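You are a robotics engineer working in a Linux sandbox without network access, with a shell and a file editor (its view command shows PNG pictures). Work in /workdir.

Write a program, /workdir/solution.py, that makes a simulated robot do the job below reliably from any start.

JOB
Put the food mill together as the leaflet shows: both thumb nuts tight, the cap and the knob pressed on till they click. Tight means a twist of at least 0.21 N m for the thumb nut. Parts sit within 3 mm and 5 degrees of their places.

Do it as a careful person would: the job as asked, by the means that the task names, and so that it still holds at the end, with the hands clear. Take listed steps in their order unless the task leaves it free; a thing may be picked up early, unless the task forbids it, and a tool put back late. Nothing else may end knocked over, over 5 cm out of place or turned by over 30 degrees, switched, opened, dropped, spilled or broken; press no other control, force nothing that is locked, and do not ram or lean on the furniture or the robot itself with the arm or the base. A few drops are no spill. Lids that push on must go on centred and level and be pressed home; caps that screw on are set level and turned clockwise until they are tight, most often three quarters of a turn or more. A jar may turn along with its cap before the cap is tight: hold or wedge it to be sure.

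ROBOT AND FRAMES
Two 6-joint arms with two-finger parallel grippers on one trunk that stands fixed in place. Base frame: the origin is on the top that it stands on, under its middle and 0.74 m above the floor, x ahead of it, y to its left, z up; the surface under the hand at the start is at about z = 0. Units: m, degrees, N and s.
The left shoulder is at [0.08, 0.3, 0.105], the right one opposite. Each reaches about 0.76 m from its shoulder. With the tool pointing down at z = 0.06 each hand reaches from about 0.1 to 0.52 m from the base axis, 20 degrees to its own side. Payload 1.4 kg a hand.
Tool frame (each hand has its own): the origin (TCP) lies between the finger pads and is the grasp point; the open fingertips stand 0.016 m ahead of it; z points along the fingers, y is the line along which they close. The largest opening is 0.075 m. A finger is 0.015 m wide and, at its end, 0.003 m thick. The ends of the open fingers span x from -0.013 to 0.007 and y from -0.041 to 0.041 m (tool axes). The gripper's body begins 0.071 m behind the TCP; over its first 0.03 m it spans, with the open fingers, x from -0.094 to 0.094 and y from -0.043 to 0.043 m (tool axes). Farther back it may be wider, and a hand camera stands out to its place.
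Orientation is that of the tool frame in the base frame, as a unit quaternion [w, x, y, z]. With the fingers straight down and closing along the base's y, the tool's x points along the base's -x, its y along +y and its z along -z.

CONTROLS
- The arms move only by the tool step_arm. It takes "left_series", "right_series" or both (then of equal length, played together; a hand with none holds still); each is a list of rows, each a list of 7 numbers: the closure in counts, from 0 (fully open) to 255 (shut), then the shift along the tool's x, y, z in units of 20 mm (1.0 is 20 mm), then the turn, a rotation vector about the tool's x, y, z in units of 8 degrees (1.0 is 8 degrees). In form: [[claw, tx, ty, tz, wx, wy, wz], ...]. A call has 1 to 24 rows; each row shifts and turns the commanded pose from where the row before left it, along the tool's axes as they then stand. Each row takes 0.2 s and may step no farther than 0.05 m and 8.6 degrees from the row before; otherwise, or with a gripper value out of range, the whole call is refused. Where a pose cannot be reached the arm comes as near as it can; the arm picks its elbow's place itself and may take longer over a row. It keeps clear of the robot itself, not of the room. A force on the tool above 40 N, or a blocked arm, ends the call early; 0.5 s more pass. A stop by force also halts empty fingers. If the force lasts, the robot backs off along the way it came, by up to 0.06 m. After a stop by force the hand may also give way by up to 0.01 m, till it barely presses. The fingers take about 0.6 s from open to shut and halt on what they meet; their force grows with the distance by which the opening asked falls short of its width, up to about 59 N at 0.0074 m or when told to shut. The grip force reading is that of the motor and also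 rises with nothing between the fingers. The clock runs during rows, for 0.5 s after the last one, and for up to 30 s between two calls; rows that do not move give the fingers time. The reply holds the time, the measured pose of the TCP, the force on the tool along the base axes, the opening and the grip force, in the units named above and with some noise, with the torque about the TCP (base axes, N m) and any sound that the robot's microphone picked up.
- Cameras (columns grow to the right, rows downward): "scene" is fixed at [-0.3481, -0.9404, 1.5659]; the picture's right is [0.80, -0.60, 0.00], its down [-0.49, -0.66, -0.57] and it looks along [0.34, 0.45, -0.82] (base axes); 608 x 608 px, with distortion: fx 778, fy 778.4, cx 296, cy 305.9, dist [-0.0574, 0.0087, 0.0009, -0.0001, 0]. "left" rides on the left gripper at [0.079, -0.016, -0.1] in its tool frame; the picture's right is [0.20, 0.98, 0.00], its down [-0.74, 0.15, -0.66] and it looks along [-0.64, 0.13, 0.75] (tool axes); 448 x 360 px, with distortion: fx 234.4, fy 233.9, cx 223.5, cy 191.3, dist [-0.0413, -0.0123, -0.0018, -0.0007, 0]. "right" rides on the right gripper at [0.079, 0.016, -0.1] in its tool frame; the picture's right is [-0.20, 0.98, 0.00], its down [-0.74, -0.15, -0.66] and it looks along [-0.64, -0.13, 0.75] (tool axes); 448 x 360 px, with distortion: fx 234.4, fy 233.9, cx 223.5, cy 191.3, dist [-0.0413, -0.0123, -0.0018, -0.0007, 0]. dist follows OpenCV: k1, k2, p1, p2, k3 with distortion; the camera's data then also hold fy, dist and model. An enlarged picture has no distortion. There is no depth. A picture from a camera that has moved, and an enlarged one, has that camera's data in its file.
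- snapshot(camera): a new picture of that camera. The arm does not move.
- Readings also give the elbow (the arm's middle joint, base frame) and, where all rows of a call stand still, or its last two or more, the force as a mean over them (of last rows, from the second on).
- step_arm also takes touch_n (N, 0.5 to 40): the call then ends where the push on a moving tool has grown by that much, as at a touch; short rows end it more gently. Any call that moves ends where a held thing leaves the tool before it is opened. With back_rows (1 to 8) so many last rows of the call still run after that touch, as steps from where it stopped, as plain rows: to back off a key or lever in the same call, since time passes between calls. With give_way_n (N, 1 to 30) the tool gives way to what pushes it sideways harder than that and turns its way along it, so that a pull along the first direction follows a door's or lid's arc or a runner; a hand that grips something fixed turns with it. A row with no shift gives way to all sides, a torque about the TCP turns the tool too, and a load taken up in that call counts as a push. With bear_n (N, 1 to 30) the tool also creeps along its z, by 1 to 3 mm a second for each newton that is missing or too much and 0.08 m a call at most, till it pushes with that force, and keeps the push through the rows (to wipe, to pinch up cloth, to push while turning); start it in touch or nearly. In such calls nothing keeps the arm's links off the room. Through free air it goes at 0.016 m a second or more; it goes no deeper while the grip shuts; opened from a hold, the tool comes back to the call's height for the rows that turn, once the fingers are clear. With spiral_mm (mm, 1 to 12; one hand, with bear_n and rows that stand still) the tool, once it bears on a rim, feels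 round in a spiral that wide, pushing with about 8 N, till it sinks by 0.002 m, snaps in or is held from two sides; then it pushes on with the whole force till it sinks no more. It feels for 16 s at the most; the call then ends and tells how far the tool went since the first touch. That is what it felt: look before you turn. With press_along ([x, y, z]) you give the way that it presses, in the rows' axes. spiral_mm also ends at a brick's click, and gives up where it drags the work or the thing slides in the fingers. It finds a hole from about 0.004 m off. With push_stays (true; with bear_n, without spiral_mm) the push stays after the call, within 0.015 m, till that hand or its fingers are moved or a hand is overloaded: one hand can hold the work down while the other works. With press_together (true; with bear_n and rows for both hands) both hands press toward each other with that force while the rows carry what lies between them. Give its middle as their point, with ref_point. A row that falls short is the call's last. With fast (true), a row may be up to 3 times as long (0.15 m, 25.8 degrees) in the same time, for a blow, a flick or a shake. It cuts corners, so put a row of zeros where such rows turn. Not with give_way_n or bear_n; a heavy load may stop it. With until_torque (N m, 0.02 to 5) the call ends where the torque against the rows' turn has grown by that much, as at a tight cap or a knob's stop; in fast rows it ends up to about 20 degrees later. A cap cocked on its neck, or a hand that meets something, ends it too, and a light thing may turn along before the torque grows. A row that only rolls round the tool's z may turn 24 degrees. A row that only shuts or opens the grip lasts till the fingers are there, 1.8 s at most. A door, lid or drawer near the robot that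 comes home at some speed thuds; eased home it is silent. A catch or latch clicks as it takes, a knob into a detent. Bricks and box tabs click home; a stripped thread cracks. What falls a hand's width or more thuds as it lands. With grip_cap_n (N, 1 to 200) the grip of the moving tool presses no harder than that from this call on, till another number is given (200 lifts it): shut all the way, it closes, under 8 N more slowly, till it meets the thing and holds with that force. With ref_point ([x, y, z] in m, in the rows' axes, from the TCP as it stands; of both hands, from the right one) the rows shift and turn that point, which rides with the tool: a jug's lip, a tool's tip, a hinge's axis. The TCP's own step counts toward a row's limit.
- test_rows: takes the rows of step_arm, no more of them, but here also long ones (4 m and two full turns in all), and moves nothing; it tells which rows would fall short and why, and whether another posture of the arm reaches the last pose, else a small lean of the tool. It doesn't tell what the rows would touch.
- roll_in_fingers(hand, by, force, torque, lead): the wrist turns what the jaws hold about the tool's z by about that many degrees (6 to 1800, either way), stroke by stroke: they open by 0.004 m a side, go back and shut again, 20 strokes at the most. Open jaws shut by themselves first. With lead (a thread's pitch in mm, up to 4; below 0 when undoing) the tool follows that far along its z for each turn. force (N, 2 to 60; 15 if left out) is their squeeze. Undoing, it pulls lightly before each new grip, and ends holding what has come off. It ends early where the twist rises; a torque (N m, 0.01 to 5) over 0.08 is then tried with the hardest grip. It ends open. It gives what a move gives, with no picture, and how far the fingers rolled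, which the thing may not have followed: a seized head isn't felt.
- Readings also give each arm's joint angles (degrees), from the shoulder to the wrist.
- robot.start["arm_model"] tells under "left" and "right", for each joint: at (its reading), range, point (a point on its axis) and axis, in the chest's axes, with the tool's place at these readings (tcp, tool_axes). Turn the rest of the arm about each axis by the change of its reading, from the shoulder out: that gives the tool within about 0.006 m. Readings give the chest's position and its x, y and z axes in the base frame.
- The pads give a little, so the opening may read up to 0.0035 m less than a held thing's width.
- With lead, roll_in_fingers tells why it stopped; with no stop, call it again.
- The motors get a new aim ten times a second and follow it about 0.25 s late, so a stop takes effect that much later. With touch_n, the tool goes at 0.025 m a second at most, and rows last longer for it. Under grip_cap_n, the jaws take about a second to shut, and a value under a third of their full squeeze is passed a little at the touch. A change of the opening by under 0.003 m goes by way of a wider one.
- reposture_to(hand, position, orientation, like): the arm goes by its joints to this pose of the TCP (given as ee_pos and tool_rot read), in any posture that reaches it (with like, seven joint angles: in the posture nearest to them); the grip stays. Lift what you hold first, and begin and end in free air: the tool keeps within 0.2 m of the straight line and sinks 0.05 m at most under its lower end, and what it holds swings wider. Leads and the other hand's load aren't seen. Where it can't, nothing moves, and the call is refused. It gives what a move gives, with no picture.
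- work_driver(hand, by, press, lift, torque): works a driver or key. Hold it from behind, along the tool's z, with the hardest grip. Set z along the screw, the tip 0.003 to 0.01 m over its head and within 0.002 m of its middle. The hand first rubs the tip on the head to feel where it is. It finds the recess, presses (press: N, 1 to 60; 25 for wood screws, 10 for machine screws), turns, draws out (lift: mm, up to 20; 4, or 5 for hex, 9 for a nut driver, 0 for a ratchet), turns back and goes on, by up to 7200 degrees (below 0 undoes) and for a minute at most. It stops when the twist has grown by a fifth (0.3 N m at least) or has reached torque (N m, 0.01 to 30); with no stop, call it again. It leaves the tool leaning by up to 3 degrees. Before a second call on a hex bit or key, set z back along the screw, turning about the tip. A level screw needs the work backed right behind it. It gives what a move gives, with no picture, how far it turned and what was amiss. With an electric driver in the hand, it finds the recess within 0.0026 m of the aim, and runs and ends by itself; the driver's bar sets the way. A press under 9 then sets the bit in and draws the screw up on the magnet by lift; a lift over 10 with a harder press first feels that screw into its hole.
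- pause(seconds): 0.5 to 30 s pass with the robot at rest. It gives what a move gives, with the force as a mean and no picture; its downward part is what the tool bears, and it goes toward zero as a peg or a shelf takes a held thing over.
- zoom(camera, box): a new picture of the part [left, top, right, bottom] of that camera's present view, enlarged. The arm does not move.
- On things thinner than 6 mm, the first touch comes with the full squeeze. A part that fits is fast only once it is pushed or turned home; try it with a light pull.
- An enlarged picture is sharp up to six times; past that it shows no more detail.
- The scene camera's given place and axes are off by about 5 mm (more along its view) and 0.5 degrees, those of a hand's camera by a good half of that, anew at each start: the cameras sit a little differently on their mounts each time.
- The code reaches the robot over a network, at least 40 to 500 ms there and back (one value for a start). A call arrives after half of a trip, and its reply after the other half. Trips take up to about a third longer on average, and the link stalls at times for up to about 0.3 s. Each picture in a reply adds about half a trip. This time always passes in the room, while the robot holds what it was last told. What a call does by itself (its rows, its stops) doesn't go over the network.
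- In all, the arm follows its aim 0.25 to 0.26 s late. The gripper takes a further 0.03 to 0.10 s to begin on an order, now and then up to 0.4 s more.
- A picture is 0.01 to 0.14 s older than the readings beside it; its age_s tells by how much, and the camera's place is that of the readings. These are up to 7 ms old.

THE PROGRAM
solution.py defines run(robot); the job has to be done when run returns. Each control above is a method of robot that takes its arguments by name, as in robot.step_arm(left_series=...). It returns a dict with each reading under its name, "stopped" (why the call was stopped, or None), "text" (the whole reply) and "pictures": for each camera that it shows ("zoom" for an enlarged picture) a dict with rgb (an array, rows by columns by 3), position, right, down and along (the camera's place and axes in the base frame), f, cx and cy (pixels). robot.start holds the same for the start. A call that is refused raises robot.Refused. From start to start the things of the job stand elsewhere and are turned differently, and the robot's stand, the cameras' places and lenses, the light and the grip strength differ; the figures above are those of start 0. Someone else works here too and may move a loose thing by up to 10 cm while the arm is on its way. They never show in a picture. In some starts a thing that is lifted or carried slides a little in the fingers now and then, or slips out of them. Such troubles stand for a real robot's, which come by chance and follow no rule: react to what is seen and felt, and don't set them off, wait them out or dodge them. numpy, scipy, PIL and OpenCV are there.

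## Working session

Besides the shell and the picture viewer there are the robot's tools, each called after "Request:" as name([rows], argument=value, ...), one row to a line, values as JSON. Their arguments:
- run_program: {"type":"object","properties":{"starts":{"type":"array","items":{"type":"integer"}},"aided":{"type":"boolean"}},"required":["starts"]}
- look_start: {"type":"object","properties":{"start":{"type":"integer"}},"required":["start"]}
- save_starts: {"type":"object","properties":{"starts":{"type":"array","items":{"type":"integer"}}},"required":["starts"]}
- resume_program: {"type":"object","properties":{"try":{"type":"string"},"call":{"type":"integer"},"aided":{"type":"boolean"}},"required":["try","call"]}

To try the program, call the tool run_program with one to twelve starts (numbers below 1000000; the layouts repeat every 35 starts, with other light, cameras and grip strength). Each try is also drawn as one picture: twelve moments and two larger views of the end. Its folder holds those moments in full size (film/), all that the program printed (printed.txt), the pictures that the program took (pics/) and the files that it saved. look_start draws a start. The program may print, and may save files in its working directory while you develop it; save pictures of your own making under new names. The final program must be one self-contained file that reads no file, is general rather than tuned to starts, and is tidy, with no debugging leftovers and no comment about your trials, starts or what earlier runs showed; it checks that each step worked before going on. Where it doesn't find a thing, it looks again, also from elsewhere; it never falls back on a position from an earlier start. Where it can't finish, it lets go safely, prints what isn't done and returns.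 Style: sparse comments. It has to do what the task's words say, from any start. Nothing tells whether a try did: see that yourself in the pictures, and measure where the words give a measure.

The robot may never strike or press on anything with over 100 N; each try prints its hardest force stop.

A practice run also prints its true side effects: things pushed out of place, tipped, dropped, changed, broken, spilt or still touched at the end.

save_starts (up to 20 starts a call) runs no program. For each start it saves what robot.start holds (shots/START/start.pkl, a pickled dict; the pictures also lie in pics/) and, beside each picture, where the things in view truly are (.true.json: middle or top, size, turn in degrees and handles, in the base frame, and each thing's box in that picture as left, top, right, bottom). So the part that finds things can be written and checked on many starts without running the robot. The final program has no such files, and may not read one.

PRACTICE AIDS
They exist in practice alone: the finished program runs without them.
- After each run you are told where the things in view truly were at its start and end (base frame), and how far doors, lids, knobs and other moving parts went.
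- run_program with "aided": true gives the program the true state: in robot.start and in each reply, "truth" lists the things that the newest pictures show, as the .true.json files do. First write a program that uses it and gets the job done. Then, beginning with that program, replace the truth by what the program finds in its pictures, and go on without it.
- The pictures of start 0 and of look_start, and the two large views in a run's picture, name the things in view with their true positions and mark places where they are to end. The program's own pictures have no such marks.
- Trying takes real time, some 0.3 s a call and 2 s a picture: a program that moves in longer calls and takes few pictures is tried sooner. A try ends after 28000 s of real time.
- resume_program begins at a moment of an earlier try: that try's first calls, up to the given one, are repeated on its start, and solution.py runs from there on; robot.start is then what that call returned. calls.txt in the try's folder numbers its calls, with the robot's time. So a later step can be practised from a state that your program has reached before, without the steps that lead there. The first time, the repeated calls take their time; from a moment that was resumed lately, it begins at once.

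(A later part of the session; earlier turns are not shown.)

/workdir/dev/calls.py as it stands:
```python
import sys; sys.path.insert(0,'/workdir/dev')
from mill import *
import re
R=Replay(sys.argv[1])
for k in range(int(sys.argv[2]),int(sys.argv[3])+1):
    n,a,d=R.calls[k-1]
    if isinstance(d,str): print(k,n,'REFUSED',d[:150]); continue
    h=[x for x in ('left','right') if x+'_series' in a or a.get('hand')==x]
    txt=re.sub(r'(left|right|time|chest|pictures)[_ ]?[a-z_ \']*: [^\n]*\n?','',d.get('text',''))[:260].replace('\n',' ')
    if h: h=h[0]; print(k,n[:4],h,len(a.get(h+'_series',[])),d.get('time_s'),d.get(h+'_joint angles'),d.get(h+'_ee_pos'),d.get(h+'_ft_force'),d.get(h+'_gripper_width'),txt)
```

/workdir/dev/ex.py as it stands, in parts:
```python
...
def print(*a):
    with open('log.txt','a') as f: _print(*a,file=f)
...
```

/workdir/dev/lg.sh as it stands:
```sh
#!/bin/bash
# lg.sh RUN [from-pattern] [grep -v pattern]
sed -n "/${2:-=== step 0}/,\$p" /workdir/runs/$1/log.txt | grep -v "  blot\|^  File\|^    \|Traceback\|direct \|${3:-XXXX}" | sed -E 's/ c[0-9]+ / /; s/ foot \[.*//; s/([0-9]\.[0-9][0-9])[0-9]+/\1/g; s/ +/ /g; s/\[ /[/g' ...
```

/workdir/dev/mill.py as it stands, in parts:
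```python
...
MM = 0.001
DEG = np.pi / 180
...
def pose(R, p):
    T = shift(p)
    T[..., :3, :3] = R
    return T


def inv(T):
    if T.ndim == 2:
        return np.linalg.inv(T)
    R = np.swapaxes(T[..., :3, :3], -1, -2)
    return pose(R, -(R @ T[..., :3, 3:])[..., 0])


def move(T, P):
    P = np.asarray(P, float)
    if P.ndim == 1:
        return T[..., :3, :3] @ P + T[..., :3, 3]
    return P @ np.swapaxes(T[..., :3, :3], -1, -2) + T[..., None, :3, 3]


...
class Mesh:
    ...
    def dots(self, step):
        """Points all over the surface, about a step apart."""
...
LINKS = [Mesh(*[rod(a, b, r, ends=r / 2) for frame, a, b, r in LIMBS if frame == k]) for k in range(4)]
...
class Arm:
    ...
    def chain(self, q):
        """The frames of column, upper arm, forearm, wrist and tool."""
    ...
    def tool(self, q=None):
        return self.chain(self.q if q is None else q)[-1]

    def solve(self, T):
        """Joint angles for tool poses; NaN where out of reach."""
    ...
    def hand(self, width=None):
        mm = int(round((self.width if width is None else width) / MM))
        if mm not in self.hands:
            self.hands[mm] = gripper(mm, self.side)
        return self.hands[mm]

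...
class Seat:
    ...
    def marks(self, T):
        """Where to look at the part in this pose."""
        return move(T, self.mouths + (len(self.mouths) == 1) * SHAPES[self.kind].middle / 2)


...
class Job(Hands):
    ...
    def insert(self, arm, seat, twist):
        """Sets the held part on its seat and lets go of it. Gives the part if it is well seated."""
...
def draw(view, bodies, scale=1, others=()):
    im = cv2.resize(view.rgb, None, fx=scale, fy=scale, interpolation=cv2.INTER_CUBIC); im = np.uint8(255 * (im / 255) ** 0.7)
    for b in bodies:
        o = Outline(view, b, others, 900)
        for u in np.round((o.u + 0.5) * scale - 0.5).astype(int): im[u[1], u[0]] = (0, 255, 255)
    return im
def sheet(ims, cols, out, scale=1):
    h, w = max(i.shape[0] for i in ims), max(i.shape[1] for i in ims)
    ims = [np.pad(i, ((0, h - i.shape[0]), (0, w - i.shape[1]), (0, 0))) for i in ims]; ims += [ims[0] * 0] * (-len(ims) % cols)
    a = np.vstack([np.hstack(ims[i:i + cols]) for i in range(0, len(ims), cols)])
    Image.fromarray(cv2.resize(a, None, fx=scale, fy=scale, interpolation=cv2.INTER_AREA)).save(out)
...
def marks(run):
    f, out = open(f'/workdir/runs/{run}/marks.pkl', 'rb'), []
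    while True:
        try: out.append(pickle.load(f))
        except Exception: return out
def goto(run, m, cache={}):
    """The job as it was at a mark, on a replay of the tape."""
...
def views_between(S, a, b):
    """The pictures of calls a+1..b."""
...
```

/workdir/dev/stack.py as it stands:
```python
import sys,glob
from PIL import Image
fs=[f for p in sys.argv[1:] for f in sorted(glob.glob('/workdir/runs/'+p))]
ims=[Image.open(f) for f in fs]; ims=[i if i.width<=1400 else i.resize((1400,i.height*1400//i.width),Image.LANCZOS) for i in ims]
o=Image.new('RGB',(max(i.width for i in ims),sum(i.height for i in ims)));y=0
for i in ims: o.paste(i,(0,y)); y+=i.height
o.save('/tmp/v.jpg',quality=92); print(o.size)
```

View /workdir/runs/025_start39/film.png

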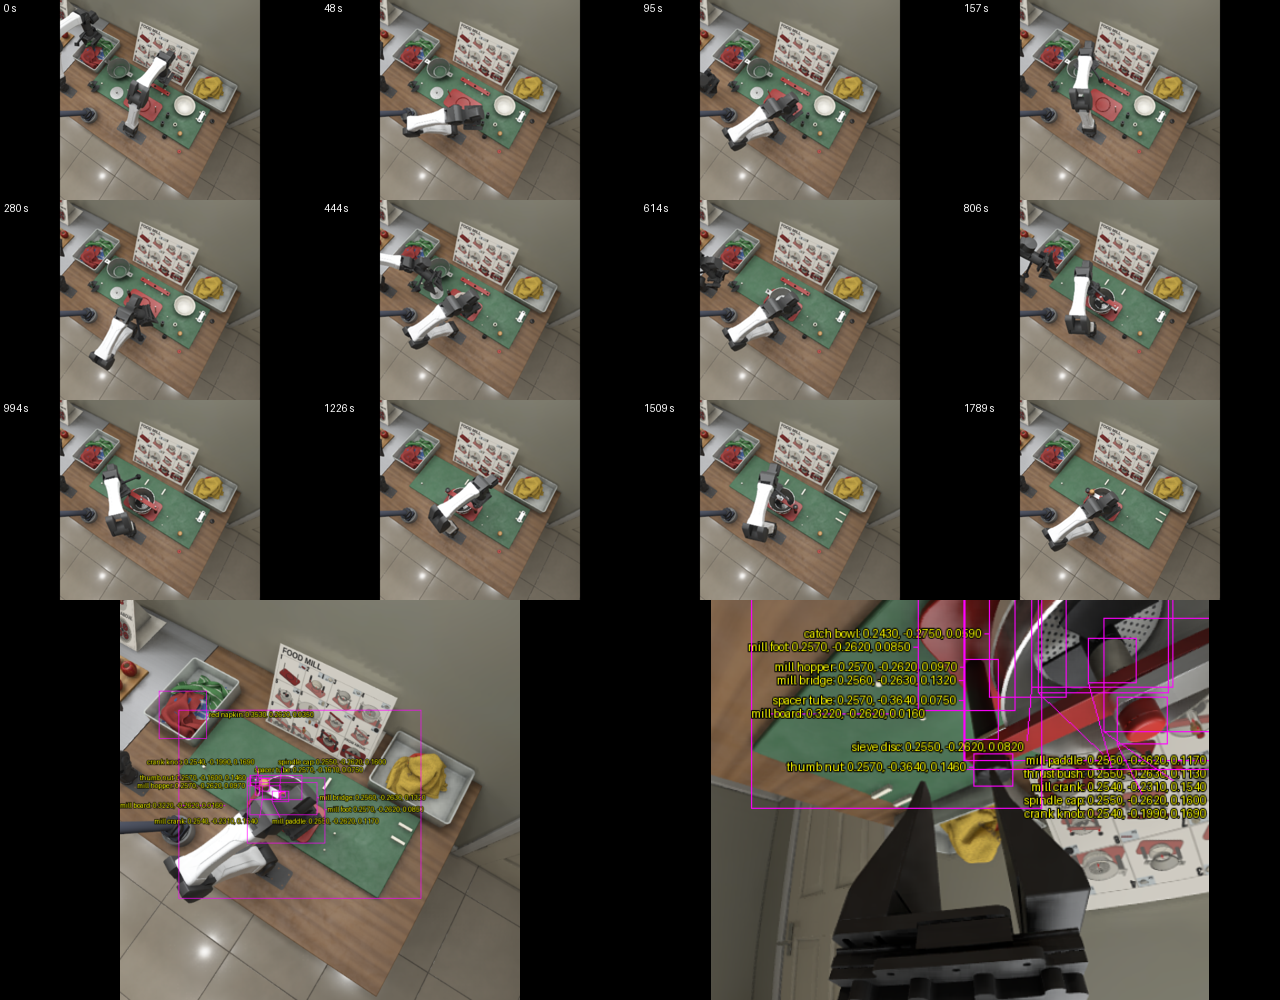

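```bash
cd /workdir; W=170 dev/lg.sh 025_start39 "=== step 2" "cal\|scan" | head -48; ls runs/025_start39/fits | tr '\n' ' ' | cut -c1-1500
```

```text
 366.1 #197 === step 2 bowl
 382.3 #206 inspect bowl 0.76 [0.39 -0.51 0.04 ] [1.22 -0.93 0.00] 0.43
 382.3 #206 plan bowl 2.38 right True pitch 22.87 False None
 387.3 #209 pregrasp bowl 0.65 [-0.24 -1.06 -0.00] [0.47]
 392.5 #212 at grasp [0.38 -0.76 -0.59] [-0.8 0.7 1.6]
 393.9 #213 gripped 4.40 [0.78 0.11 -2.09]
 397.8 #216 in hand bowl 0.83 moved [-0.05 -1.61 0.23] [-0.47 0.30 2.41] [1.10]
 397.8 #217 stack [np.float64(0.89)] [0.11 0.03 ] 0.06
 421.5 #229 measure bowl [2, 1] 0.79 0.88 moved [-1.52 -1.25 -0.48] [0.40 0.14 -0.35] st [-0.2 3. 0.2]
 425.9 #234 measure bowl [2, 1] 0.80 0.88 moved [0.19 0.01 -0.24 ] [-0.04 0.13 -0.35] st [-0.1 3.4 0.3]
 430.9 #237 line up 1.13 [6.13] settled 0.60
 433.5 #238 slid 1.00 0.73 [0.3 0.6] [-1.8 0.4 0.6]
 437.2 #243 measure bowl [2, 1] 0.73 0.87 moved [-1.68 -0.48 -0.47] [-0.08 0.17 -0.33 ] st [-0.8 2.4 0.2]
 437.2 #243 seated? bowl 0.73 0.49 [0.34] 0.29
 437.2 #243 TRUE 
 437.2 #243 === step 3 hopper
 455.0 #252 inspect hopper 0.81 [0.38 0.02 0.04] [2.46 1.08 -1.77] 0.88
 455.0 #252 ground [-3.72 -3.72]
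 455.0 #252 plan hopper 4.55 right True pitch 33.36 False None
 468.8 #259 pregrasp hopper 0.53 [2.33 0.77 0.04] [3.76]
 474.1 #262 at grasp [0.62 0.22 0.40] [0.1 1. 0.9]
 475.4 #263 gripped 2.10 [1.12 0.12 0.29]
 479.4 #266 held [np.float64(0.65), np.float64(0.69)]
 479.4 #266 in hand hopper 0.79 moved [0.63 -2.53 3.33 ] [-0.29 1.59 1.39] [-0.36]
 479.4 #267 stack [np.float64(0.86)] [1.00 0.14] 0.50
 494.2 #275 held [np.float64(0.69), np.float64(0.6)]
 494.2 #275 measure hopper [1, 1, 1] 0.85 0.54 moved [0.71 -0.10 -0.11] [0.21 -1.12 1.44 ] st [2.1 2.2 0.1]
 498.7 #280 held [np.float64(0.67), np.float64(0.6)]
 498.7 #280 measure hopper [1, 1, 1] 0.80 0.56 moved [0.29 0.06 0.10] [0.06 -0.16 0.15] st [2.4 2.4 -0.5]
 506.1 #285 line up 4.08 [3.44 1.60] settled 0.67
 506.1 #288 measure hopper [1, 1, 1] 0.82 0.56 moved [0.17 -0.39 -0.31] [0.03 -0.08 -0.06] st [2.8 2.3 -0.8]
 508.6 #289 line up 0.93 [3.79 3.53] settled 0.13
 511.1 #290 slid 20.50 17.59 [104.5 -1.6 -99.5 -1.2] [1.6 -0.2 -0.5]
 514.4 #292 slid 8.87 6.43 [103. -1.9 -101. -1.6] [0.2 -0.5 -0.1]
 517.7 #294 slid -4.00 1.67 [102.8 -0.4 -101.2 -0.3] [-2.2 -2.1 7.7]
 523.0 #302 measure hopper [2, 1, 2] 0.84 0.71 moved [-0.74 1.28 0.79 ] [-0.47 -0.85 0.47] st [1.9 2.1 0. ]
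 523.0 #302 seated? hopper 0.84 1.34 [1.62 1.16] 0.94
 523.0 #302 TRUE 
 523.0 #302 === step 4 sieve
 548.1 #314 inspect sieve 0.78 [0.23 -0.05 0.02] [-0.10 1.5 1.09 ] 0.74
 548.1 #314 plan sieve 1.55 right True pitch 0.00 False None
 555.9 #318 pregrasp sieve 0.70 [0.47 0.4 0.00] [-0.84]
 559.9 #320 at grasp [-0.68 -0.84 -0.64] [-0.4 -0.1 0.4]
 561.2 #321 gripped 11.60 [-0.48 -1.04 -0.64 ]
 565.1 #324 in hand sieve 0.81 moved [-0.45 0.88 -0.57] [-0.55 0.18 0.07] [-0.03]
 565.1 #325 stack [np.float64(0.81)] [-0.22 0.44] -0.17
 579.5 #333 measure sieve [1, 1, 1] 0.91 0.73 moved [0.50 -0.36 0.68] [-0.19 0.52 0.36] st [-1.2 1. -0.8]
 585.2 #338 measure sieve [1, 1, 1] 0.89 0.72 moved [0.09 -0.13 -0.21] [0.00 -0.36 -0.41] st [1.2 -0.1 -1.3]
0101_inspect_tube.jpg 0105_pregrasp_tube.jpg 0111_hand_tube.jpg 0117_measure_tube.jpg 0122_measure_tube.jpg 0135_measure_tube.jpg 0145_inspect_tube.jpg 0149_pregrasp_tube.jpg 0156_hand_tube.jpg 0166_measure_tube.jpg 0170_measure_tube.jpg 0188_measure_tube.jpg 0194_measure_tube.jpg 0197_measure_tube.jpg 0206_inspect_bowl.jpg 0209_pregrasp_bowl.jpg 0216_hand_bowl.jpg 0229_measure_bowl.jpg 0234_measure_bowl.jpg 0243_measure_bowl.jpg 0252_inspect_hopper.jpg 0259_pregrasp_hopper.jpg 0266_hand_hopper.jpg 0275_measure_hopper.jpg 0280_measure_hopper.jpg 0288_measure_hopper.jpg 0302_measure_hopper.jpg 0314_inspect_sieve.jpg 0318_pregrasp_sieve.jpg 0324_hand_sieve.jpg 0333_measure_sieve.jpg 0338_measure_sieve.jpg 0350_measure_sieve.jpg 0357_inspect_paddle.jpg 0361_pregrasp_paddle.jpg 0374_hand_paddle.jpg 0384_measure_paddle.jpg 0389_measure_paddle.jpg 0400_measure_paddle.jpg 0411_inspect_bush.jpg 0415_pregrasp_bush.jpg 0421_hand_bush.jpg 0428_measure_bush.jpg 0433_measure_bush.jpg 0451_measure_bush.jpg 0459_inspect_bridge.jpg 0462_pregrasp_bridge.jpg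 0468_hand_bridge.jpg 0480_measure_bridge.jpg 0486_measure_bridge.jpg 0512_measure_bridge.jpg 0522_inspect_nut.jpg 0525_pregrasp_nut.jpg 0534_hand_nut.jpg 0544_measure_nut.jpg 0548_measure_nut.jpg 0560_measure_nut.jpg 0565_measure_nut.jpg 0572_measure_nut.jpg 0639_measure_nut.jpg 0649_inspect_nut.jpg 0653_pregrasp_nut.jpg 0662_hand_nut.jpg 0664_hand_nut.jpg 0679_inspect_nut.jpg 0682_pregrasp_nut.jpg 0690_hand_nut.jpg 0699_measure_nut.jpg 07
```

```bash
cd /workdir; python dev/stack.py '025_start39/fits/0243*' '025_start39/fits/0252*' '025_start39/fits/0275*'; python dev/calls.py 025_start39 234 256 | cut -c1-170
```

```text
(1344, 1165)
235 step right 2 428.6 [-13.1, 5.7, 0.0, 110.2, 72.6, 69.2, -44.1] [0.2871, -0.3218, 0.0818] [0.1, 1.1, -1.3] 0.0042 
236 step right 2 429.8 [-13.2, 5.6, 0.0, 110.8, 72.4, 68.9, -44.1] [0.2851, -0.3207, 0.0797] [1.8, -0.7, -0.4] 0.0042 
237 step right 2 430.9 [-13.1, 5.4, 0.0, 110.7, 72.4, 68.8, -44.0] [0.2859, -0.3201, 0.0816] [-1.2, 0.5, -1.5] 0.0042 
238 step right 9 433.5 [-13.3, 5.7, 0.0, 112.7, 69.8, 68.8, -44.0] [0.2858, -0.321, 0.0704] [-1.8, 0.4, 0.6] 0.0042 
239 step right 2 434.9 [-13.3, 5.7, 0.0, 112.8, 69.7, 68.8, -44.0] [0.2858, -0.321, 0.0703] [-0.2, 0.1, 0.9] 0.0259 
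240 step right 8 437.2 [-16.5, 6.2, 0.0, 102.9, 80.3, 69.2, -47.5] [0.2894, -0.3382, 0.111] [-2.2, 0.4, -1.2] 0.0259 
244 step right 6 440.7 [-17.4, -0.9, 0.0, 95.1, 84.7, 68.2, -48.5] [0.2986, -0.3418, 0.1699] [0.4, 0.4, -0.6] 0.0259 
245 step right 14 444.3 [-24.9, -34.9, 0.0, 103.8, 83.8, 90.5, 1.6] [0.1935, -0.3619, 0.2321] [0.3, -1.3, 1.2] 0.0259 
246 step right 6 446.3 [-24.8, -38.6, 0.0, 113.0, 78.3, 90.0, 1.0] [0.1931, -0.3607, 0.2016] [-0.7, -0.5, 1.5] 0.0259 
247 step left 11 449.3 [49.1, -24.4, 0.0, 123.5, 48.0, 99.5, 106.7] [0.2497, 0.0591, 0.1674] [0.5, -2.1, 0.5] 0.0751 
250 step left 21 455.0 [23.3, 11.4, 0.0, 71.9, 72.2, 69.9, -8.8] [0.3756, 0.1089, 0.2221] [-3.5, 0.6, -2.9] 0.0751 
253 repo left 0 457.2 [23.3, 11.4, 0.0, 71.9, 72.4, 69.9, -8.9] [0.3752, 0.1094, 0.2222] [-1.8, -0.1, -2.5] 0.0751 
254 step left 14 460.7 [-24.9, -38.9, 0.0, 111.0, 76.1, 89.4, 1.4] [0.2045, 0.3639, 0.2154] [0.6, 0.7, 1.1] 0.0751 
255 step right 2 461.9 [-24.8, -38.7, 0.0, 113.1, 78.3, 90.0, 1.0] [0.1931, -0.3605, 0.2011] [1.3, 0.0, 1.1] 0.0259 
256 repo right 0 462.8 [-24.8, -38.7, 0.0, 113.1, 78.3, 90.0, 1.0] [0.1931, -0.3604, 0.2011] [-0.1, -0.4, 0.9] 0.0259 
```

View /tmp/v.jpg

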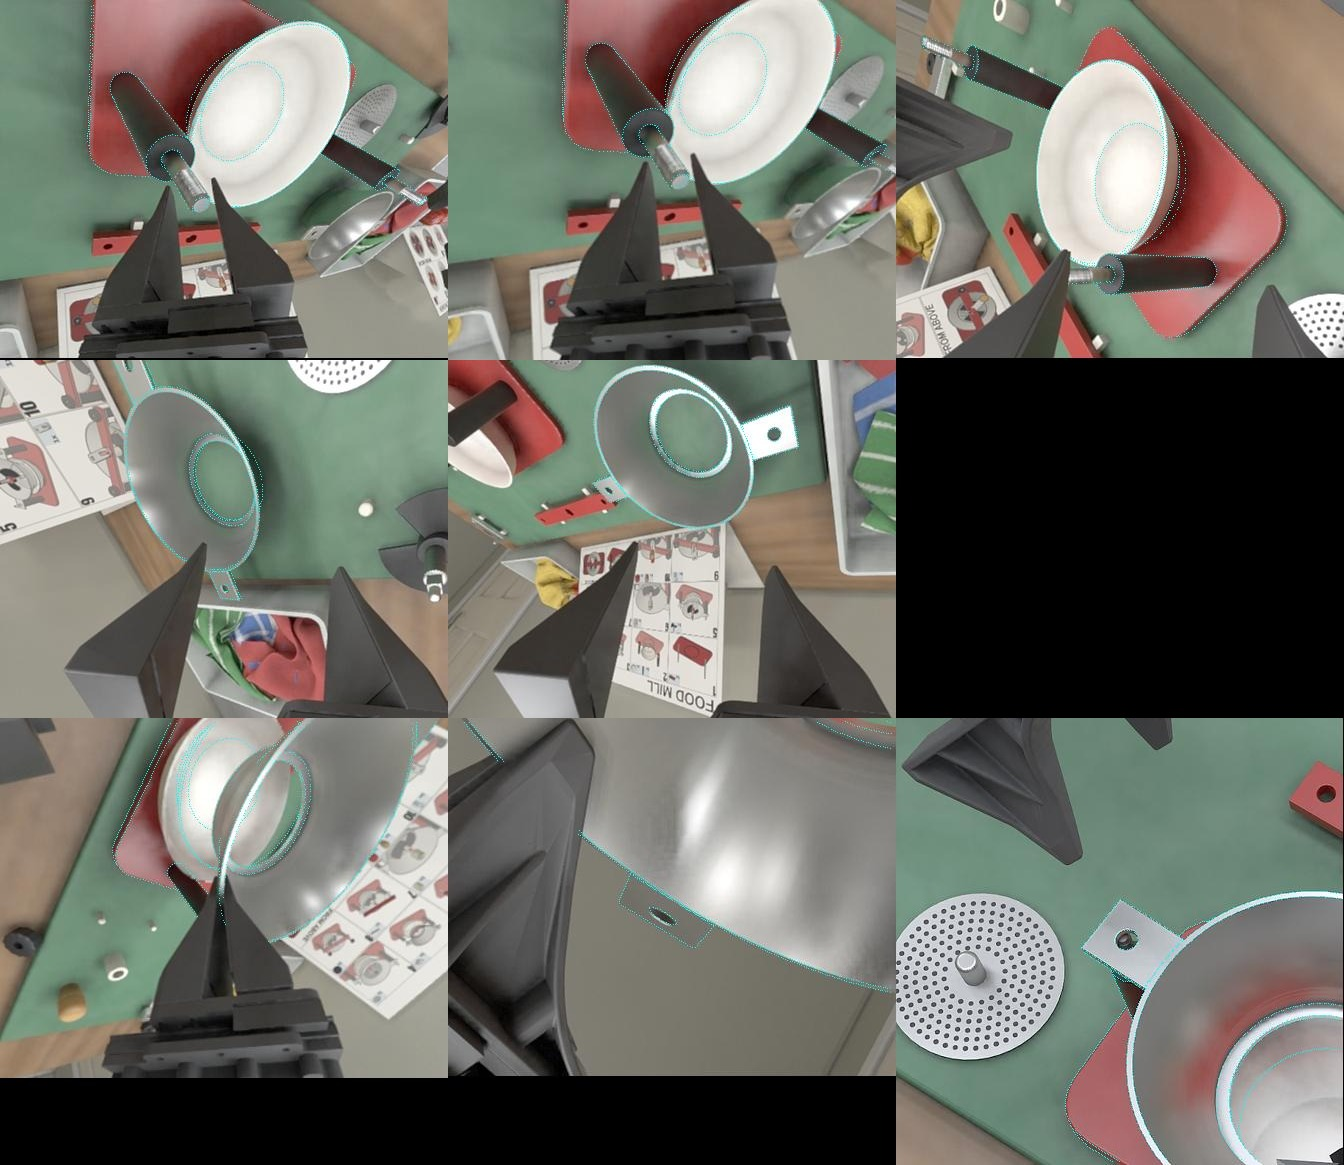

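```bash
cd /workdir; sed -n 120,175p dev/hooks.py; python dev/calls.py 025_start39 256 275 | cut -c1-170; sed -n 240,276p runs/025_start39/calls.txt | grep -i "zoom\|snap" | cut -c1-110
```

```text
    """Small copy of what changes."""
    b = lambda x: (x.kind, x.T.copy())
    return dict(arms=[{k: copy.deepcopy(getattr(a, k)) for k in ('reading', 'width', 'aim', 'claw', 'adrift', 'force', 'moment')} for a in S.arms], foot=S.foot.T.copy(), home=S.home,
                parts=[b(x) for x in S.parts], mounted=[S.parts.index(x) for x in S.mounted], loads={a.name: b(x) for a, x in S.loads.items()}, grips={a.name: [g.costs is x.grip.costs or (g.kind, g.width, g.opening, g.hinge) == (x.kind, x.grip.width, x.grip.opening, x.grip.hinge) for g in ALLGRIPS].index(True) for a, x in S.loads.items()}, last_seen=dict(S.last_seen), shunned=[(a.name, T) for a, T in S.shunned], squeeze=S.squeeze, origin=S.origin, rng=rng.bit_generator.state)
def mark(S, name, *args):
    if MARKS[0]:
        code = lambda x: ('arm', x.name) if isinstance(x, Arm) else ('part', S.parts.index(x)) if isinstance(x, Body) and x in S.parts else ('body', x.kind, x.T.copy()) if isinstance(x, Body) else ('seat', len(S.mounted) - (x.kind == 'nut' and len(S.mounted) > 8 and S.mounted[-1].kind == 'nut' and np.allclose(x.place[0, 3], STEPS[len(S.mounted) - 1][2] * MM))) if isinstance(x, Seat) else ('raw', x)
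        pickle.dump((NOW[1], name, light(S), [code(x) for x in args]), MARKS[0]); MARKS[0].flush()
def marks(run):
    f, out = open(f'/workdir/runs/{run}/marks.pkl', 'rb'), []
    while True:
        try: out.append(pickle.load(f))
        except Exception: return out
def goto(run, m, cache={}):
    """The job as it was at a mark, on a replay of the tape."""
    n, name, L, args = m
    cp = [f for f in sorted(glob.glob(f'/workdir/runs/{run}/cp_*')) if int(f.split('cp_')[1][:4]) <= n and '_step' in f][-1]
    if cp not in cache:
        R = cache.get(run) or Replay(run); cache.clear(); cache[run] = R; cache[cp] = restore(R, cp.split('runs/')[1])[0]
    S = cache[cp]; BASE[0] = 0; NOW[1] = n; arms = {a.name: a for a in S.arms}
    for a, d in zip(S.arms, L['arms']): a.__dict__.update(copy.deepcopy(d))
    S.foot.T, S.home, S.origin = L['foot'].copy(), L['home'], L['origin']; S.parts = [Body(SHAPES[k], T.copy(), k) for k, T in L['parts']]
    S.mounted = [S.parts[i] for i in L['mounted']]; S.loads = {arms[a]: Body(SHAPES[k], T.copy(), k) for a, (k, T) in L['loads'].items()}; rng.bit_generator.state = L['rng']
    for a, b in S.loads.items(): b.grip = ALLGRIPS[L['grips'][a.name]] if 'grips' in L else GRIPS[b.kind]
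    S.last_seen, S.shunned, S.squeeze = dict(L.get('last_seen', {})), [(arms[a], T) for a, T in L.get('shunned', [])], L.get('squeeze')
    return S, [arms[x[1]] if x[0] == 'arm' else S.parts[x[1]] if x[0] == 'part' else Body(SHAPES[x[1]], x[2].copy(), x[1], ([b.grip for b in S.loads.values()] + [GRIPS[x[1]]])[0]) if x[0] == 'body' else Seat(S, *STEPS[x[1]]) if x[0] == 'seat' else x[1] for x in args]
def views_between(S, a, b):
    """The pictures of calls a+1..b."""
    R, out = S.robot, []
    for k in range(a + 1, min(b, len(R.calls)) + 1):
        name, args, d = R.calls[k - 1]
        if isinstance(d, str): continue
        if name in ('snapshot', 'zoom'):
            NOW[1] = k - 1; out.append(S.snap({x.name: x for x in S.arms}.get(args['camera']), args.get('box'))); out[-1].zoomed = name == 'zoom'
        else: S.report(d)
    return out
MARKS = [None]
ALLGRIPS = list(GRIPS.values()) + MAKESHIFTS
Arm.rows = 0
256 repo right 0 462.8 [-24.8, -38.7, 0.0, 113.1, 78.3, 90.0, 1.0] [0.1931, -0.3604, 0.2011] [-0.1, -0.4, 0.9] 0.0259 
257 step right 16 466.8 [38.8, -10.8, 0.0, 119.4, 37.3, 91.0, 79.5] [0.3081, -0.0491, 0.1394] [-1.5, -1.5, 0.3] 0.0259 
258 step right 6 468.8 [39.2, -10.0, 0.0, 125.4, 30.3, 90.9, 79.9] [0.3061, -0.0469, 0.1108] [1.5, -0.9, 1.7] 0.0259 
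260 step right 9 471.8 [38.5, -3.1, 0.0, 126.7, 22.0, 90.6, 79.8] [0.3258, -0.0358, 0.0801] [0.0, 0.3, 1.7] 0.0259 
261 step right 2 472.9 [38.8, -2.8, 0.0, 126.7, 21.6, 90.7, 79.8] [0.3254, -0.0336, 0.0791] [0.8, 0.2, 1.0] 0.0259 
262 step right 2 474.1 [38.6, -1.4, 0.0, 126.8, 19.8, 90.6, 79.8] [0.3301, -0.0311, 0.0738] [0.1, 1.0, 0.9] 0.0259 
263 step right 2 475.4 [38.5, -1.4, 0.0, 126.9, 19.6, 90.6, 79.5] [0.3306, -0.0312, 0.0737] [-0.2, -0.1, 2.1] 0.0021 
264 step right 6 477.4 [38.6, -1.8, 0.0, 125.5, 23.1, 90.6, 79.2] [0.3261, -0.0341, 0.0769] [0.1, 0.0, -2.9] 0.0021 
265 step right 6 479.4 [38.5, -5.2, 0.0, 125.2, 30.3, 90.5, 79.1] [0.3082, -0.049, 0.0843] [0.5, 0.2, -3.2] 0.0021 
268 test right 24 None None None None None every row is in reach
269 step right 9 483.2 [15.1, -11.3, 0.0, 120.8, 41.7, 82.8, 58.2] [0.3459, -0.1629, 0.1219] [0.1, -0.3, -4.3] 0.0021 
270 step right 16 487.2 [-45.2, -28.5, 0.0, 114.3, 84.8, 59.7, -3.3] [0.2071, -0.3319, 0.1917] [1.4, 1.7, -4.0] 0.0021 
271 step right 6 489.2 [-45.3, -30.6, 0.0, 122.3, 80.8, 59.5, -3.7] [0.2006, -0.3257, 0.1622] [-0.3, -1.4, -1.7] 0.0021 
272 step left 21 494.2 [53.9, 21.3, 0.0, 62.0, 44.1, 55.4, -2.1] [0.2756, -0.154, 0.2752] [-0.6, 0.8, -0.6] 0.0751 
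241 437.4 s zoom
242 437.8 s zoom
243 438.2 s snapshot
248 449.5 s snapshot
249 449.9 s zoom
251 455.2 s snapshot
252 455.6 s zoom
259 469.0 s snapshot
266 479.6 s snapshot
267 480.1 s zoom
273 494.5 s zoom
274 494.9 s zoom
275 495.2 s snapshot
```

```bash
cd /workdir; cat > /tmp/b39.py <<'E'
import sys; sys.path.insert(0,'/workdir/dev')
from mill import *
run='025_start39'; M=marks(run)
m=[m for m in M if m[0]>=260 and m[1]=='check_hold'][0]; S,args=goto(run,m); print(m[0])
bowl=[b for b in S.mounted if b.kind=='bowl'][0]
ims=[]
V=views_between(S,240,275)
for v in V:
    if v.n in (243,249,251,259,267,275,273,274): ims.append(cv2.resize(draw(v,[bowl,S.foot],1),(448,360))); print(v.n, v.arm and v.arm.name)
sheet(ims,4,'/tmp/v.jpg')
E
python /tmp/b39.py; cat src/50_space.py
```

```text
265
243 right
249 left
251 left
259 right
267 None
273 left
274 None
275 right


# ---------------------------------------------------------------- free space

CELL, CORNER, GRID = 2 * MM, np.array([-0.4, -1.0]), (600, 1000)
FROM_CELL = np.array([[0, CELL, CORNER[0]], [CELL, 0, CORNER[1]], [0, 0, 1]])     # (column, row) to (x, y)
GROWTHS = np.array([0, 2, 4, 6, 10, 14, 20]) * MM


def cells(P):
    i = np.clip(((P[..., 0] - CORNER[0]) / CELL + 0.5).astype(np.int32), 0, GRID[0] - 1)
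    return i * GRID[1] + np.clip(((P[..., 1] - CORNER[1]) / CELL + 0.5).astype(np.int32), 0, GRID[1] - 1)


def places():
    return CORNER + CELL * np.moveaxis(np.indices(GRID), 0, -1)


def stamp(heights, bodies):
    heights = heights.astype(np.float32)
    for body in bodies:
        P = move(body.T, body.mesh.dots(1.5 * MM))
        np.maximum.at(heights.ravel(), cells(P), P[:, 2].astype(np.float32))
    return cv2.morphologyEx(heights, cv2.MORPH_CLOSE, np.ones((3, 3)))


class Space:
    """What an arm has to keep clear of: a height map of the room, and the robot itself."""

    def __init__(self, heights, arm, other, posture=None):
        self.arm, self.heights, posture = arm, heights, other.q if posture is None else posture
        self.rods = [(a, b, r + 0.025) for a, b, r in other.limbs(posture)]
        self.rods += [(c, c + MM * UP, r + 0.025) for c, r in zip(*other.balls(posture))]
        self.rods += [(np.multiply(a, MM), np.multiply(b, MM), max(r, 42) * MM) for a, b, r in MAST]
        self.rods.append(other.pedestal())
        layers, grown = [], np.round(heights * 1e4).astype(np.int16)
        for k in range(round(GROWTHS[-1] / CELL) + 1):
            if np.isclose(k * CELL, GROWTHS).any():
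                layers.append(grown.ravel())
            grown = cv2.dilate(grown, cv2.getStructuringElement(cv2.MORPH_CROSS if k % 2 else cv2.MORPH_RECT, (3, 3)))
        self.layers = np.concatenate(layers)

    def over(self, T, dots, margin):
        """Per pose: the least height of the dots over all that lies within the margin of them."""
        layer = np.searchsorted(GROWTHS, np.broadcast_to(margin, len(T)) + 1e-6) - 1
        out, dots = np.zeros(len(T)), np.c_[dots, np.ones(len(dots))].T.astype(np.float32)
        for k in range(0, len(T), 200):
            P = np.swapaxes(T[k:k + 200, :3].astype(np.float32) @ dots, 1, 2)
            below = self.layers[cells(P) + (layer[k:k + 200] * self.heights.size)[:, None]]
            out[k:k + 200] = (P[..., 2] - below * np.float32(1e-4)).min(1)
        return out

    def from_robot(self, q, width=None, load=()):
        """Per posture: how far hand, forearm and load stay from the rest of the robot."""
        arm, as_read, width = self.arm, q - self.arm.offset, self.arm.width if width is None else width
        P, radii = arm.balls(as_read, width)
        gaps = [(to_segment(P, a[..., None, :], b[..., None, :]) - radii - r).min(1)
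                for a, b, r in arm.limbs(as_read)[:3] + [arm.pedestal()]]
        limbs, P = arm.limbs(q), arm.balls(q, width)[0]
        if len(load):
            dots = move(arm.tool(q), load)
            gaps += [(to_segment(dots, a[:, None], b[:, None]) - r - 0.005).min(1) for a, b, r in limbs[:3]]
            P, radii = np.hstack([P, dots]), np.r_[radii, np.full(len(load), 0.01)]
        links = [(a + t * (b - a), r) for a, b, r in limbs[2:] for t in (0.25, 0.6, 1)]
        P, radii = np.hstack([P, np.stack([c for c, _ in links], 1)]), np.r_[radii, [r for _, r in links]]
        gaps += [(to_segment(P, a, b) - radii - r).min(1) - 0.01 for a, b, r in self.rods]
        return np.min(gaps, axis=0)

    def clear(self, q, margin, width=None, load=None, under=None, shyness=0.0):
        """Which postures keep the margin (sideways; under: downward). load: a body posed in the tool's frame."""
        arm = self.arm
        margin = np.broadcast_to(margin, len(q))
        under = margin if under is None else np.broadcast_to(under, len(q))
        ok = arm.leeway(q) > 0.3
        tests = [(4, arm.hand(width).dots(9 * MM)), (3, LINKS[3].dots(20 * MM))]
        if load is not None:
            tests.append((4, move(load.T, load.mesh.dots(7 * MM))))
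        for frame, dots in tests:
            k = np.flatnonzero(ok)
            ok[k] = self.over(arm.chain(q[k])[frame], dots, margin[k]) > under[k]
        k = np.flatnonzero(ok)
        dots = () if load is None else move(load.T, load.mesh.dots(40 * MM))
        ok[k] = self.from_robot(q[k], width, dots) > np.minimum(shyness, 2 * margin[k])
        return ok

    def sees(self, eyes, point, spare):
        """Which eyes have a free line to within this distance of the point."""
        ways = eyes - point
        reach = np.linspace(spare, norm(ways, axis=1), 60).T
        P = point + unit(ways)[:, None] * reach[..., None]
        return (P[..., 2] > self.layers[cells(P) + 2 * self.heights.size] * 1e-4).all(1)

    def route(self, goal, load=None, shyness=0.0):
        """Joint angles to pass through on a free way to the goal, or None. The margin grows with the distance from both ends."""
        arm, start, growth = self.arm, self.arm.q, 0.22
        ends = arm.balls(np.array([start, goal]))[0]

        def passable(q):
            away = norm(arm.balls(q)[0][:, None] - ends, axis=-1).max(-1).min(-1)
            margin = np.minimum(growth * away, 0.02)
            return (away < 0.012) | self.clear(q, margin, load=load, under=0.7 * margin - 2 * MM, shyness=shyness)

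        def free(a, b):
            q = np.linspace(a, b, int(abs(b - a).max() / (1.5 * DEG)) + 5)[1:-1]
            return passable(q[2::5]).all() and passable(q).all()

        def length(*stops):
            return norm(np.diff(stops, axis=0) * [1, 1, 1, 0.6, 0.6, 0.4], axis=1).sum()

        def extend(tree, via):
            for way in tree[:1] + sorted(tree[1:], key=lambda way: length(way[-1], via))[:2]:
                if free(way[-1], via):
                    tree.append(way + [via])
                    return tree[-1]

        if free(start, goal):
            return [goal]
        tools = arm.tool(np.array([start, goal]))
        tools = np.vstack([each(rise(np.array([0.03, 0.06, 0.1])), tools), tools @ rise(-0.05)])
        limits = LOW + arm.offset + 3 * DEG, HIGH + arm.offset - 3 * DEG
        raised = np.clip(arm.lean(tools, tools[:, :3, 3], 40)[0], *limits)
        vias, outs, ins = raised[~np.isnan(raised).any(1)], [[start]], [[goal]]
        if not self.clear(start[None], 0.0, load=load)[0]:
            outs += [[start, via] for via in raised[::2] if self.clear(via[None], 0.004, load=load)[0]][:1]
        for effort, scatter in enumerate((0.25, 0.5, 1, 1, 1.6) * 2):
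            for via in sorted(vias[passable(vias)], key=lambda via: length(start, via, goal))[:30]:
                out, into = extend(outs, via), extend(ins, via)
                if out and into:
                    way = out + into[-2::-1]
                    for k in range(len(way) - 2, 0, -1):
                        if free(way[k - 1], way[k + 1]):
                            del way[k]
                    return way[1:]
            vias = start + rng.choice([0, 0, 0.25, 0.5, 0.75, 1, 1], (70, 1)) * (goal - start)
            vias += scatter * DEG * rng.normal([0, -14, -14, 0, 0, 0], [10, 16, 14, 16, 10, 20], vias.shape)
            twigs = np.array([way[-1] for way in min(outs, ins, key=len)])
            if effort % 2:
                vias[::2] = rng.choice(twigs, 35) + rng.normal(0, 7 * DEG, (35, 6))
            vias, growth = np.clip(vias, *limits), 0.22 if effort < 4 else 0.13
        return None


def postures(arm, count=90000):
    """Random postures to look from, with the camera's pose for each."""
    q = rng.uniform([-125, -60, 50, -25, -35, -108], [125, 50, 150, 60, 35, 108], (count, 6)) * DEG
    q[:, 3] = np.pi - q[:, 1] - q[:, 2] - q[:, 3]
    q = q[arm.leeway(q) > 5]
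    tools = arm.tool(q)
    keep = (tools[:, 2, 3] > 0.05) & (tools[:, 2, 3] < 0.36)
    return q[keep], (tools[keep] @ arm.lens).astype(np.float32)
```

View /tmp/v.jpg

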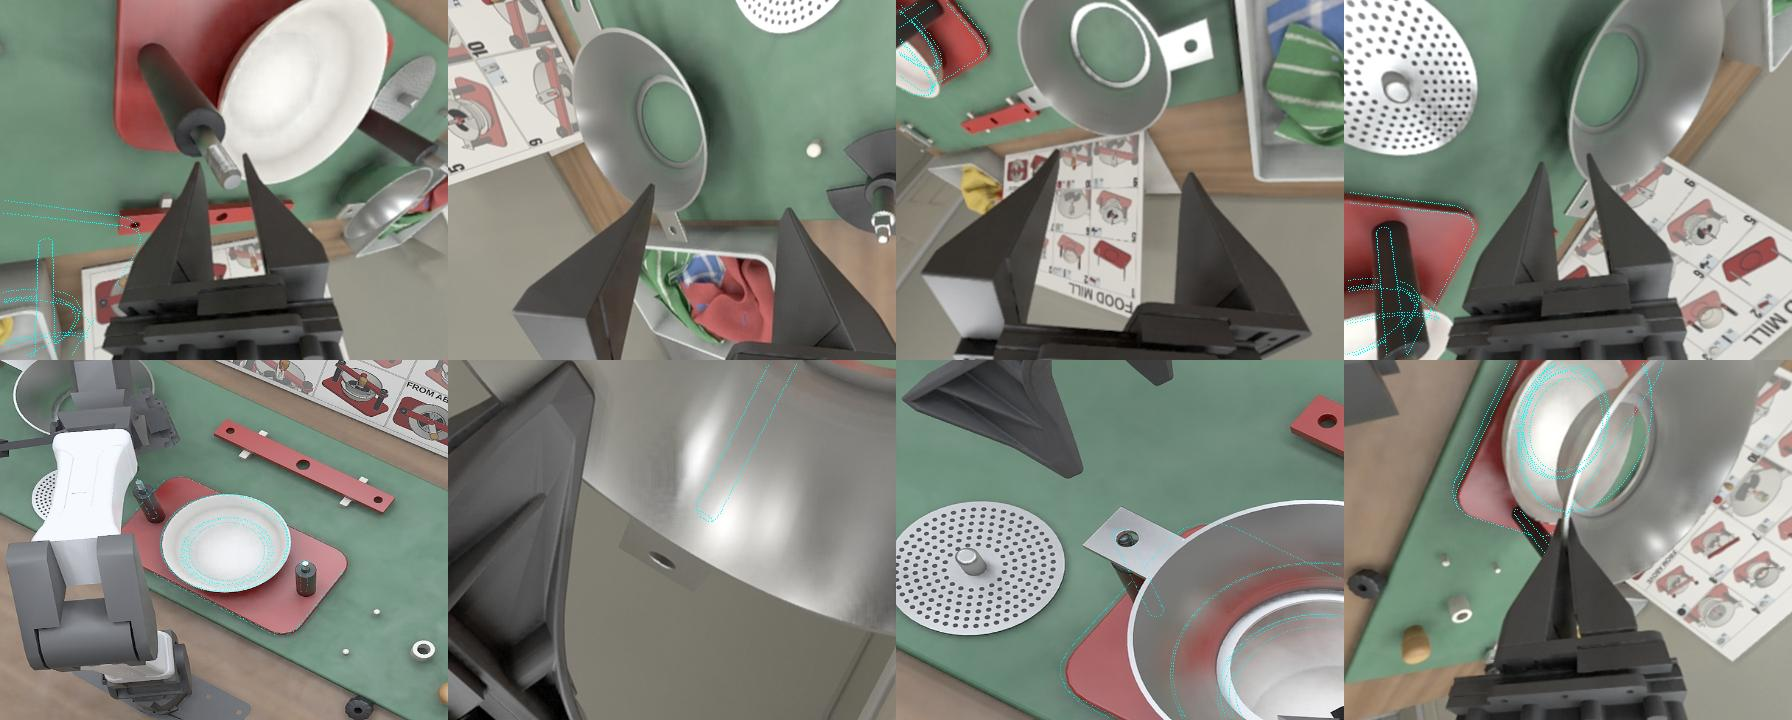

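```bash
cd /workdir; cat > /tmp/b39b.py <<'E'
import sys; sys.path.insert(0,'/workdir/dev')
from mill import *
from scipy.spatial import cKDTree
np.set_printoptions(precision=1, suppress=True, linewidth=200)
run='025_start39'; M=marks(run)
m=[m for m in M if m[0]>=272 and m[1]=='measure'][0]; S,args=goto(run,m); print(m[0])
arm=args[0]; R=S.robot
bowl=[b for b in S.mounted if b.kind=='bowl'][0]; tree=cKDTree(move(bowl.T,bowl.mesh.dots(2*MM)))
load=S.loads[arm]
end=arm.tool(arm.aim)
rows=[(k,r) for k in (269,270,271) for r in R.calls[k-1][1]['right_series']]
T=end; out=[]
for k,r in rows[::-1]:
    out.append((k,T)); T=T@inv(pose(Rotation.from_rotvec(np.array(r[4:])*8*DEG).as_matrix(), np.array(r[1:4])*0.02))
for k,T in out[::-1]:
    q=arm.solve(T)+arm.offset; Tt=arm.tool(q)
    P=move(Tt@load.T,load.mesh.dots(3*MM)); d,i=tree.query(P); H=move(Tt,arm.hand().dots(5*MM)); L=move(arm.chain(q)[3],LINKS[3].dots(10*MM))
    print(k,q/DEG,Tt[:3,3]/MM,'hopper-bowl %.0f'%(d.min()/MM),P[d.argmin()]/MM,'hand %.0f'%(tree.query(H)[0].min()/MM),'wrist %.0f'%(tree.query(L)[0].min()/MM))
E
python /tmp/b39b.py; grep -n "def go" -A32 src/*.py | cut -d- -f3- | head -60
```

```text
272
269 [ 37.   -6.  123.4  31.8  -0.4  76.6] [319.3 -52.6  95.8] hopper-bowl 113 [ 357.2 -113.5   95.7] hand 86 wrist 136
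269 [ 34.8  -6.5 123.1  33.8  -1.2  74.6] [321.3 -65.3  96. ] hopper-bowl 104 [ 359.1 -126.3   96.4] hand 81 wrist 134
269 [ 30.8  -7.6 122.3  35.5  -2.7  71.1] [330.8 -83.8 103.6] hopper-bowl 98 [ 368.3 -144.9  104.6] hand 80 wrist 137
269 [ 26.7  -8.7 121.5  37.1  -4.2  67.5] [ 339.  -102.6  111.8] hopper-bowl 95 [ 376.3 -163.9  113.4] hand 80 wrist 143
269 [ 22.7  -9.9 120.6  38.8  -5.7  63.9] [ 345.8 -121.7  120.3] hopper-bowl 93 [ 382.8 -183.1  122.6] hand 81 wrist 150
269 [ 18.7 -11.1 119.8  40.5  -7.2  60.4] [ 351.2 -141.1  128.8] hopper-bowl 95 [ 387.9 -202.6  132. ] hand 83 wrist 158
269 [ 16.2 -11.8 119.3  41.5  -8.   58.3] [ 353.7 -152.7  134. ] hopper-bowl 96 [ 360.7 -152.6  123.6] hand 87 wrist 163
269 [ 15.  -12.2 119.   42.   -8.5  57.2] [ 354.7 -158.6  136.5] hopper-bowl 94 [ 358.3 -152.9  123.1] hand 88 wrist 166
269 [ 14.6 -12.3 118.9  42.1  -8.6  56.8] [ 355.1 -160.5  137.4] hopper-bowl 94 [ 358.6 -154.8  123.9] hand 89 wrist 166
270 [ 13.5 -12.1 119.2  44.2  -8.6  55.4] [ 349.  -169.2  131.3] hopper-bowl 81 [ 353.5 -162.5  114.2] hand 77 wrist 164
270 [ 10.9 -12.7 119.   46.4  -9.5  52.7] [ 344.5 -182.9  131.2] hopper-bowl 69 [ 351.5 -172.1  104.5] hand 67 wrist 166
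270 [  6.1 -13.9 118.6  49.8 -11.4  47.9] [ 337.8 -205.2  135.3] hopper-bowl 51 [ 350.4 -188.3   78.9] hand 55 wrist 172
270 [  1.4 -15.3 118.1  53.2 -13.3  43.1] [ 329.5 -225.7  140.2] hopper-bowl 32 [ 337.8 -204.9   83.5] hand 50 wrist 177
270 [ -3.4 -16.6 117.6  56.6 -15.3  38.3] [ 319.8 -244.3  145.6] hopper-bowl 18 [ 324.  -218.2   88.8] hand 53 wrist 182
270 [ -8.1 -18.  117.1  60.  -17.2  33.5] [ 308.9 -261.1  151.4] hopper-bowl 18 [ 306.6 -214.    93.4] hand 61 wrist 188
270 [-12.8 -19.3 116.5  63.4 -19.2  28.7] [ 297.2 -275.9  157.3] hopper-bowl 22 [ 303.2 -212.5   97.6] hand 69 wrist 194
270 [-17.6 -20.7 116.   66.8 -21.2  23.9] [ 284.7 -288.7  163.4] hopper-bowl 27 [ 300.9 -207.   102. ] hand 77 wrist 201
270 [-22.3 -22.  115.5  70.2 -23.2  19.1] [ 271.9 -299.5  169.6] hopper-bowl 32 [ 301.8 -208.   107.4] hand 83 wrist 208
270 [-27.  -23.4 115.   73.6 -25.1  14.2] [ 259.  -308.3  175.9] hopper-bowl 38 [ 307.9 -212.8  113.5] hand 88 wrist 215
270 [-31.8 -24.8 114.4  77.  -27.1   9.4] [ 246.2 -315.1  182.1] hopper-bowl 45 [ 306.6 -212.7  120.6] hand 93 wrist 223
270 [-36.5 -26.1 113.9  80.4 -29.1   4.6] [ 233.8 -320.1  188.4] hopper-bowl 53 [ 313.4 -225.6  128.9] hand 97 wrist 231
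270 [-41.2 -27.5 113.4  83.8 -31.1  -0.2] [ 222.  -323.3  194.6] hopper-bowl 63 [ 311.6 -236.6  137.9] hand 103 wrist 239
270 [-44.1 -28.3 113.   85.9 -32.2  -3.1] [ 215.3 -324.4  198.3] hopper-bowl 69 [ 307.4 -239.3  143.4] hand 106 wrist 244
270 [-45.5 -28.7 112.9  86.9 -32.8  -4.5] [ 212.  -324.7  200.1] hopper-bowl 72 [ 300.5 -234.9  145.9] hand 108 wrist 246
270 [-46.  -28.9 112.8  87.2 -33.   -5. ] [ 211.  -324.8  200.8] hopper-bowl 73 [ 299.7 -235.1  146.8] hand 109 wrist 247
271 [-45.9 -28.9 114.5  86.4 -32.1  -5. ] [ 208.9 -325.7  192.7] hopper-bowl 64 [ 310.9 -264.8  137.9] hand 101 wrist 241
271 [-45.9 -29.3 116.2  85.  -32.   -5. ] [ 209.3 -326.4  186.2] hopper-bowl 58 [ 311.3 -265.7  131.3] hand 94 wrist 235
271 [-45.9 -30.  119.   83.6 -32.5  -4.9] [ 208.1 -323.4  176.7] hopper-bowl 49 [ 308.7 -281.3  122.8] hand 85 wrist 225
271 [-45.9 -30.4 120.6  82.7 -32.9  -4.9] [ 207.2 -321.4  171. ] hopper-bowl 45 [ 307.9 -278.8  117.4] hand 79 wrist 219
271 [-46.  -30.6 121.5  82.3 -33.   -4.9] [ 206.8 -320.4  168.1] hopper-bowl 42 [ 307.3 -251.7  114.5] hand 76 wrist 216
271 [-46.  -30.7 121.8  82.2 -33.1  -4.9] [ 206.6 -320.1  167.2] hopper-bowl 42 [ 305.  -245.2  113.6] hand 75 wrist 215
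src/60_sight.py:95:    def go(self, arm, goal, space=None):
        """Takes a free way to this posture; False if there is none."""
        load, space = self.loads.get(arm), space or self.space(arm)
        for attempt, shyness in enumerate((0.003, 0.012, 0.02, 0.003, 0.03, 0.007)):
            if abs(arm.q - goal).max() < 1.5 * DEG:
                return True
            arm.anchor()
            way = space.route(goal, load, shyness)
            if way is None:
                if attempt:
                    continue
                return False
            dense = np.vstack([np.linspace(a, b, 24 // len(way) + 1)[1:] for a, b in zip([arm.q] + way, way)])
            if (space.from_robot(dense).min() > 0.035 or arm.allows(dense)) and all(self.reach(arm, q) for q in way):
                return True
        return False

    def reach(self, arm, q):
        """One leg of a way; False if the robot's own guard ends it early."""
        if arm.glide([q], 0.75 if arm in self.loads else 1.0)['stopped']:
            raise Trouble(f'the {arm.name} arm met something on its way')
        log('fell short', (arm.q - q) / DEG) if arm.adrift or abs(arm.q - q).max() > 4 * DEG else None  # DEV
        return not arm.adrift and norm(arm.balls(arm.q)[0] - arm.balls(q)[0], axis=1).max() < 0.025

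    def pool(self, arm):
        if arm not in self.pools:
            self.pools[arm] = postures(arm)
        return self.pools[arm]

    def outlooks(self, arm, space, point, near, far, spare=0.03):
        """Free postures whose camera has the point in the open part of its picture."""
        q, cameras = self.pool(arm)
        P = ((point - cameras[:, :3, 3])[:, None] @ cameras[:, :3, :3])[:, 0]
```

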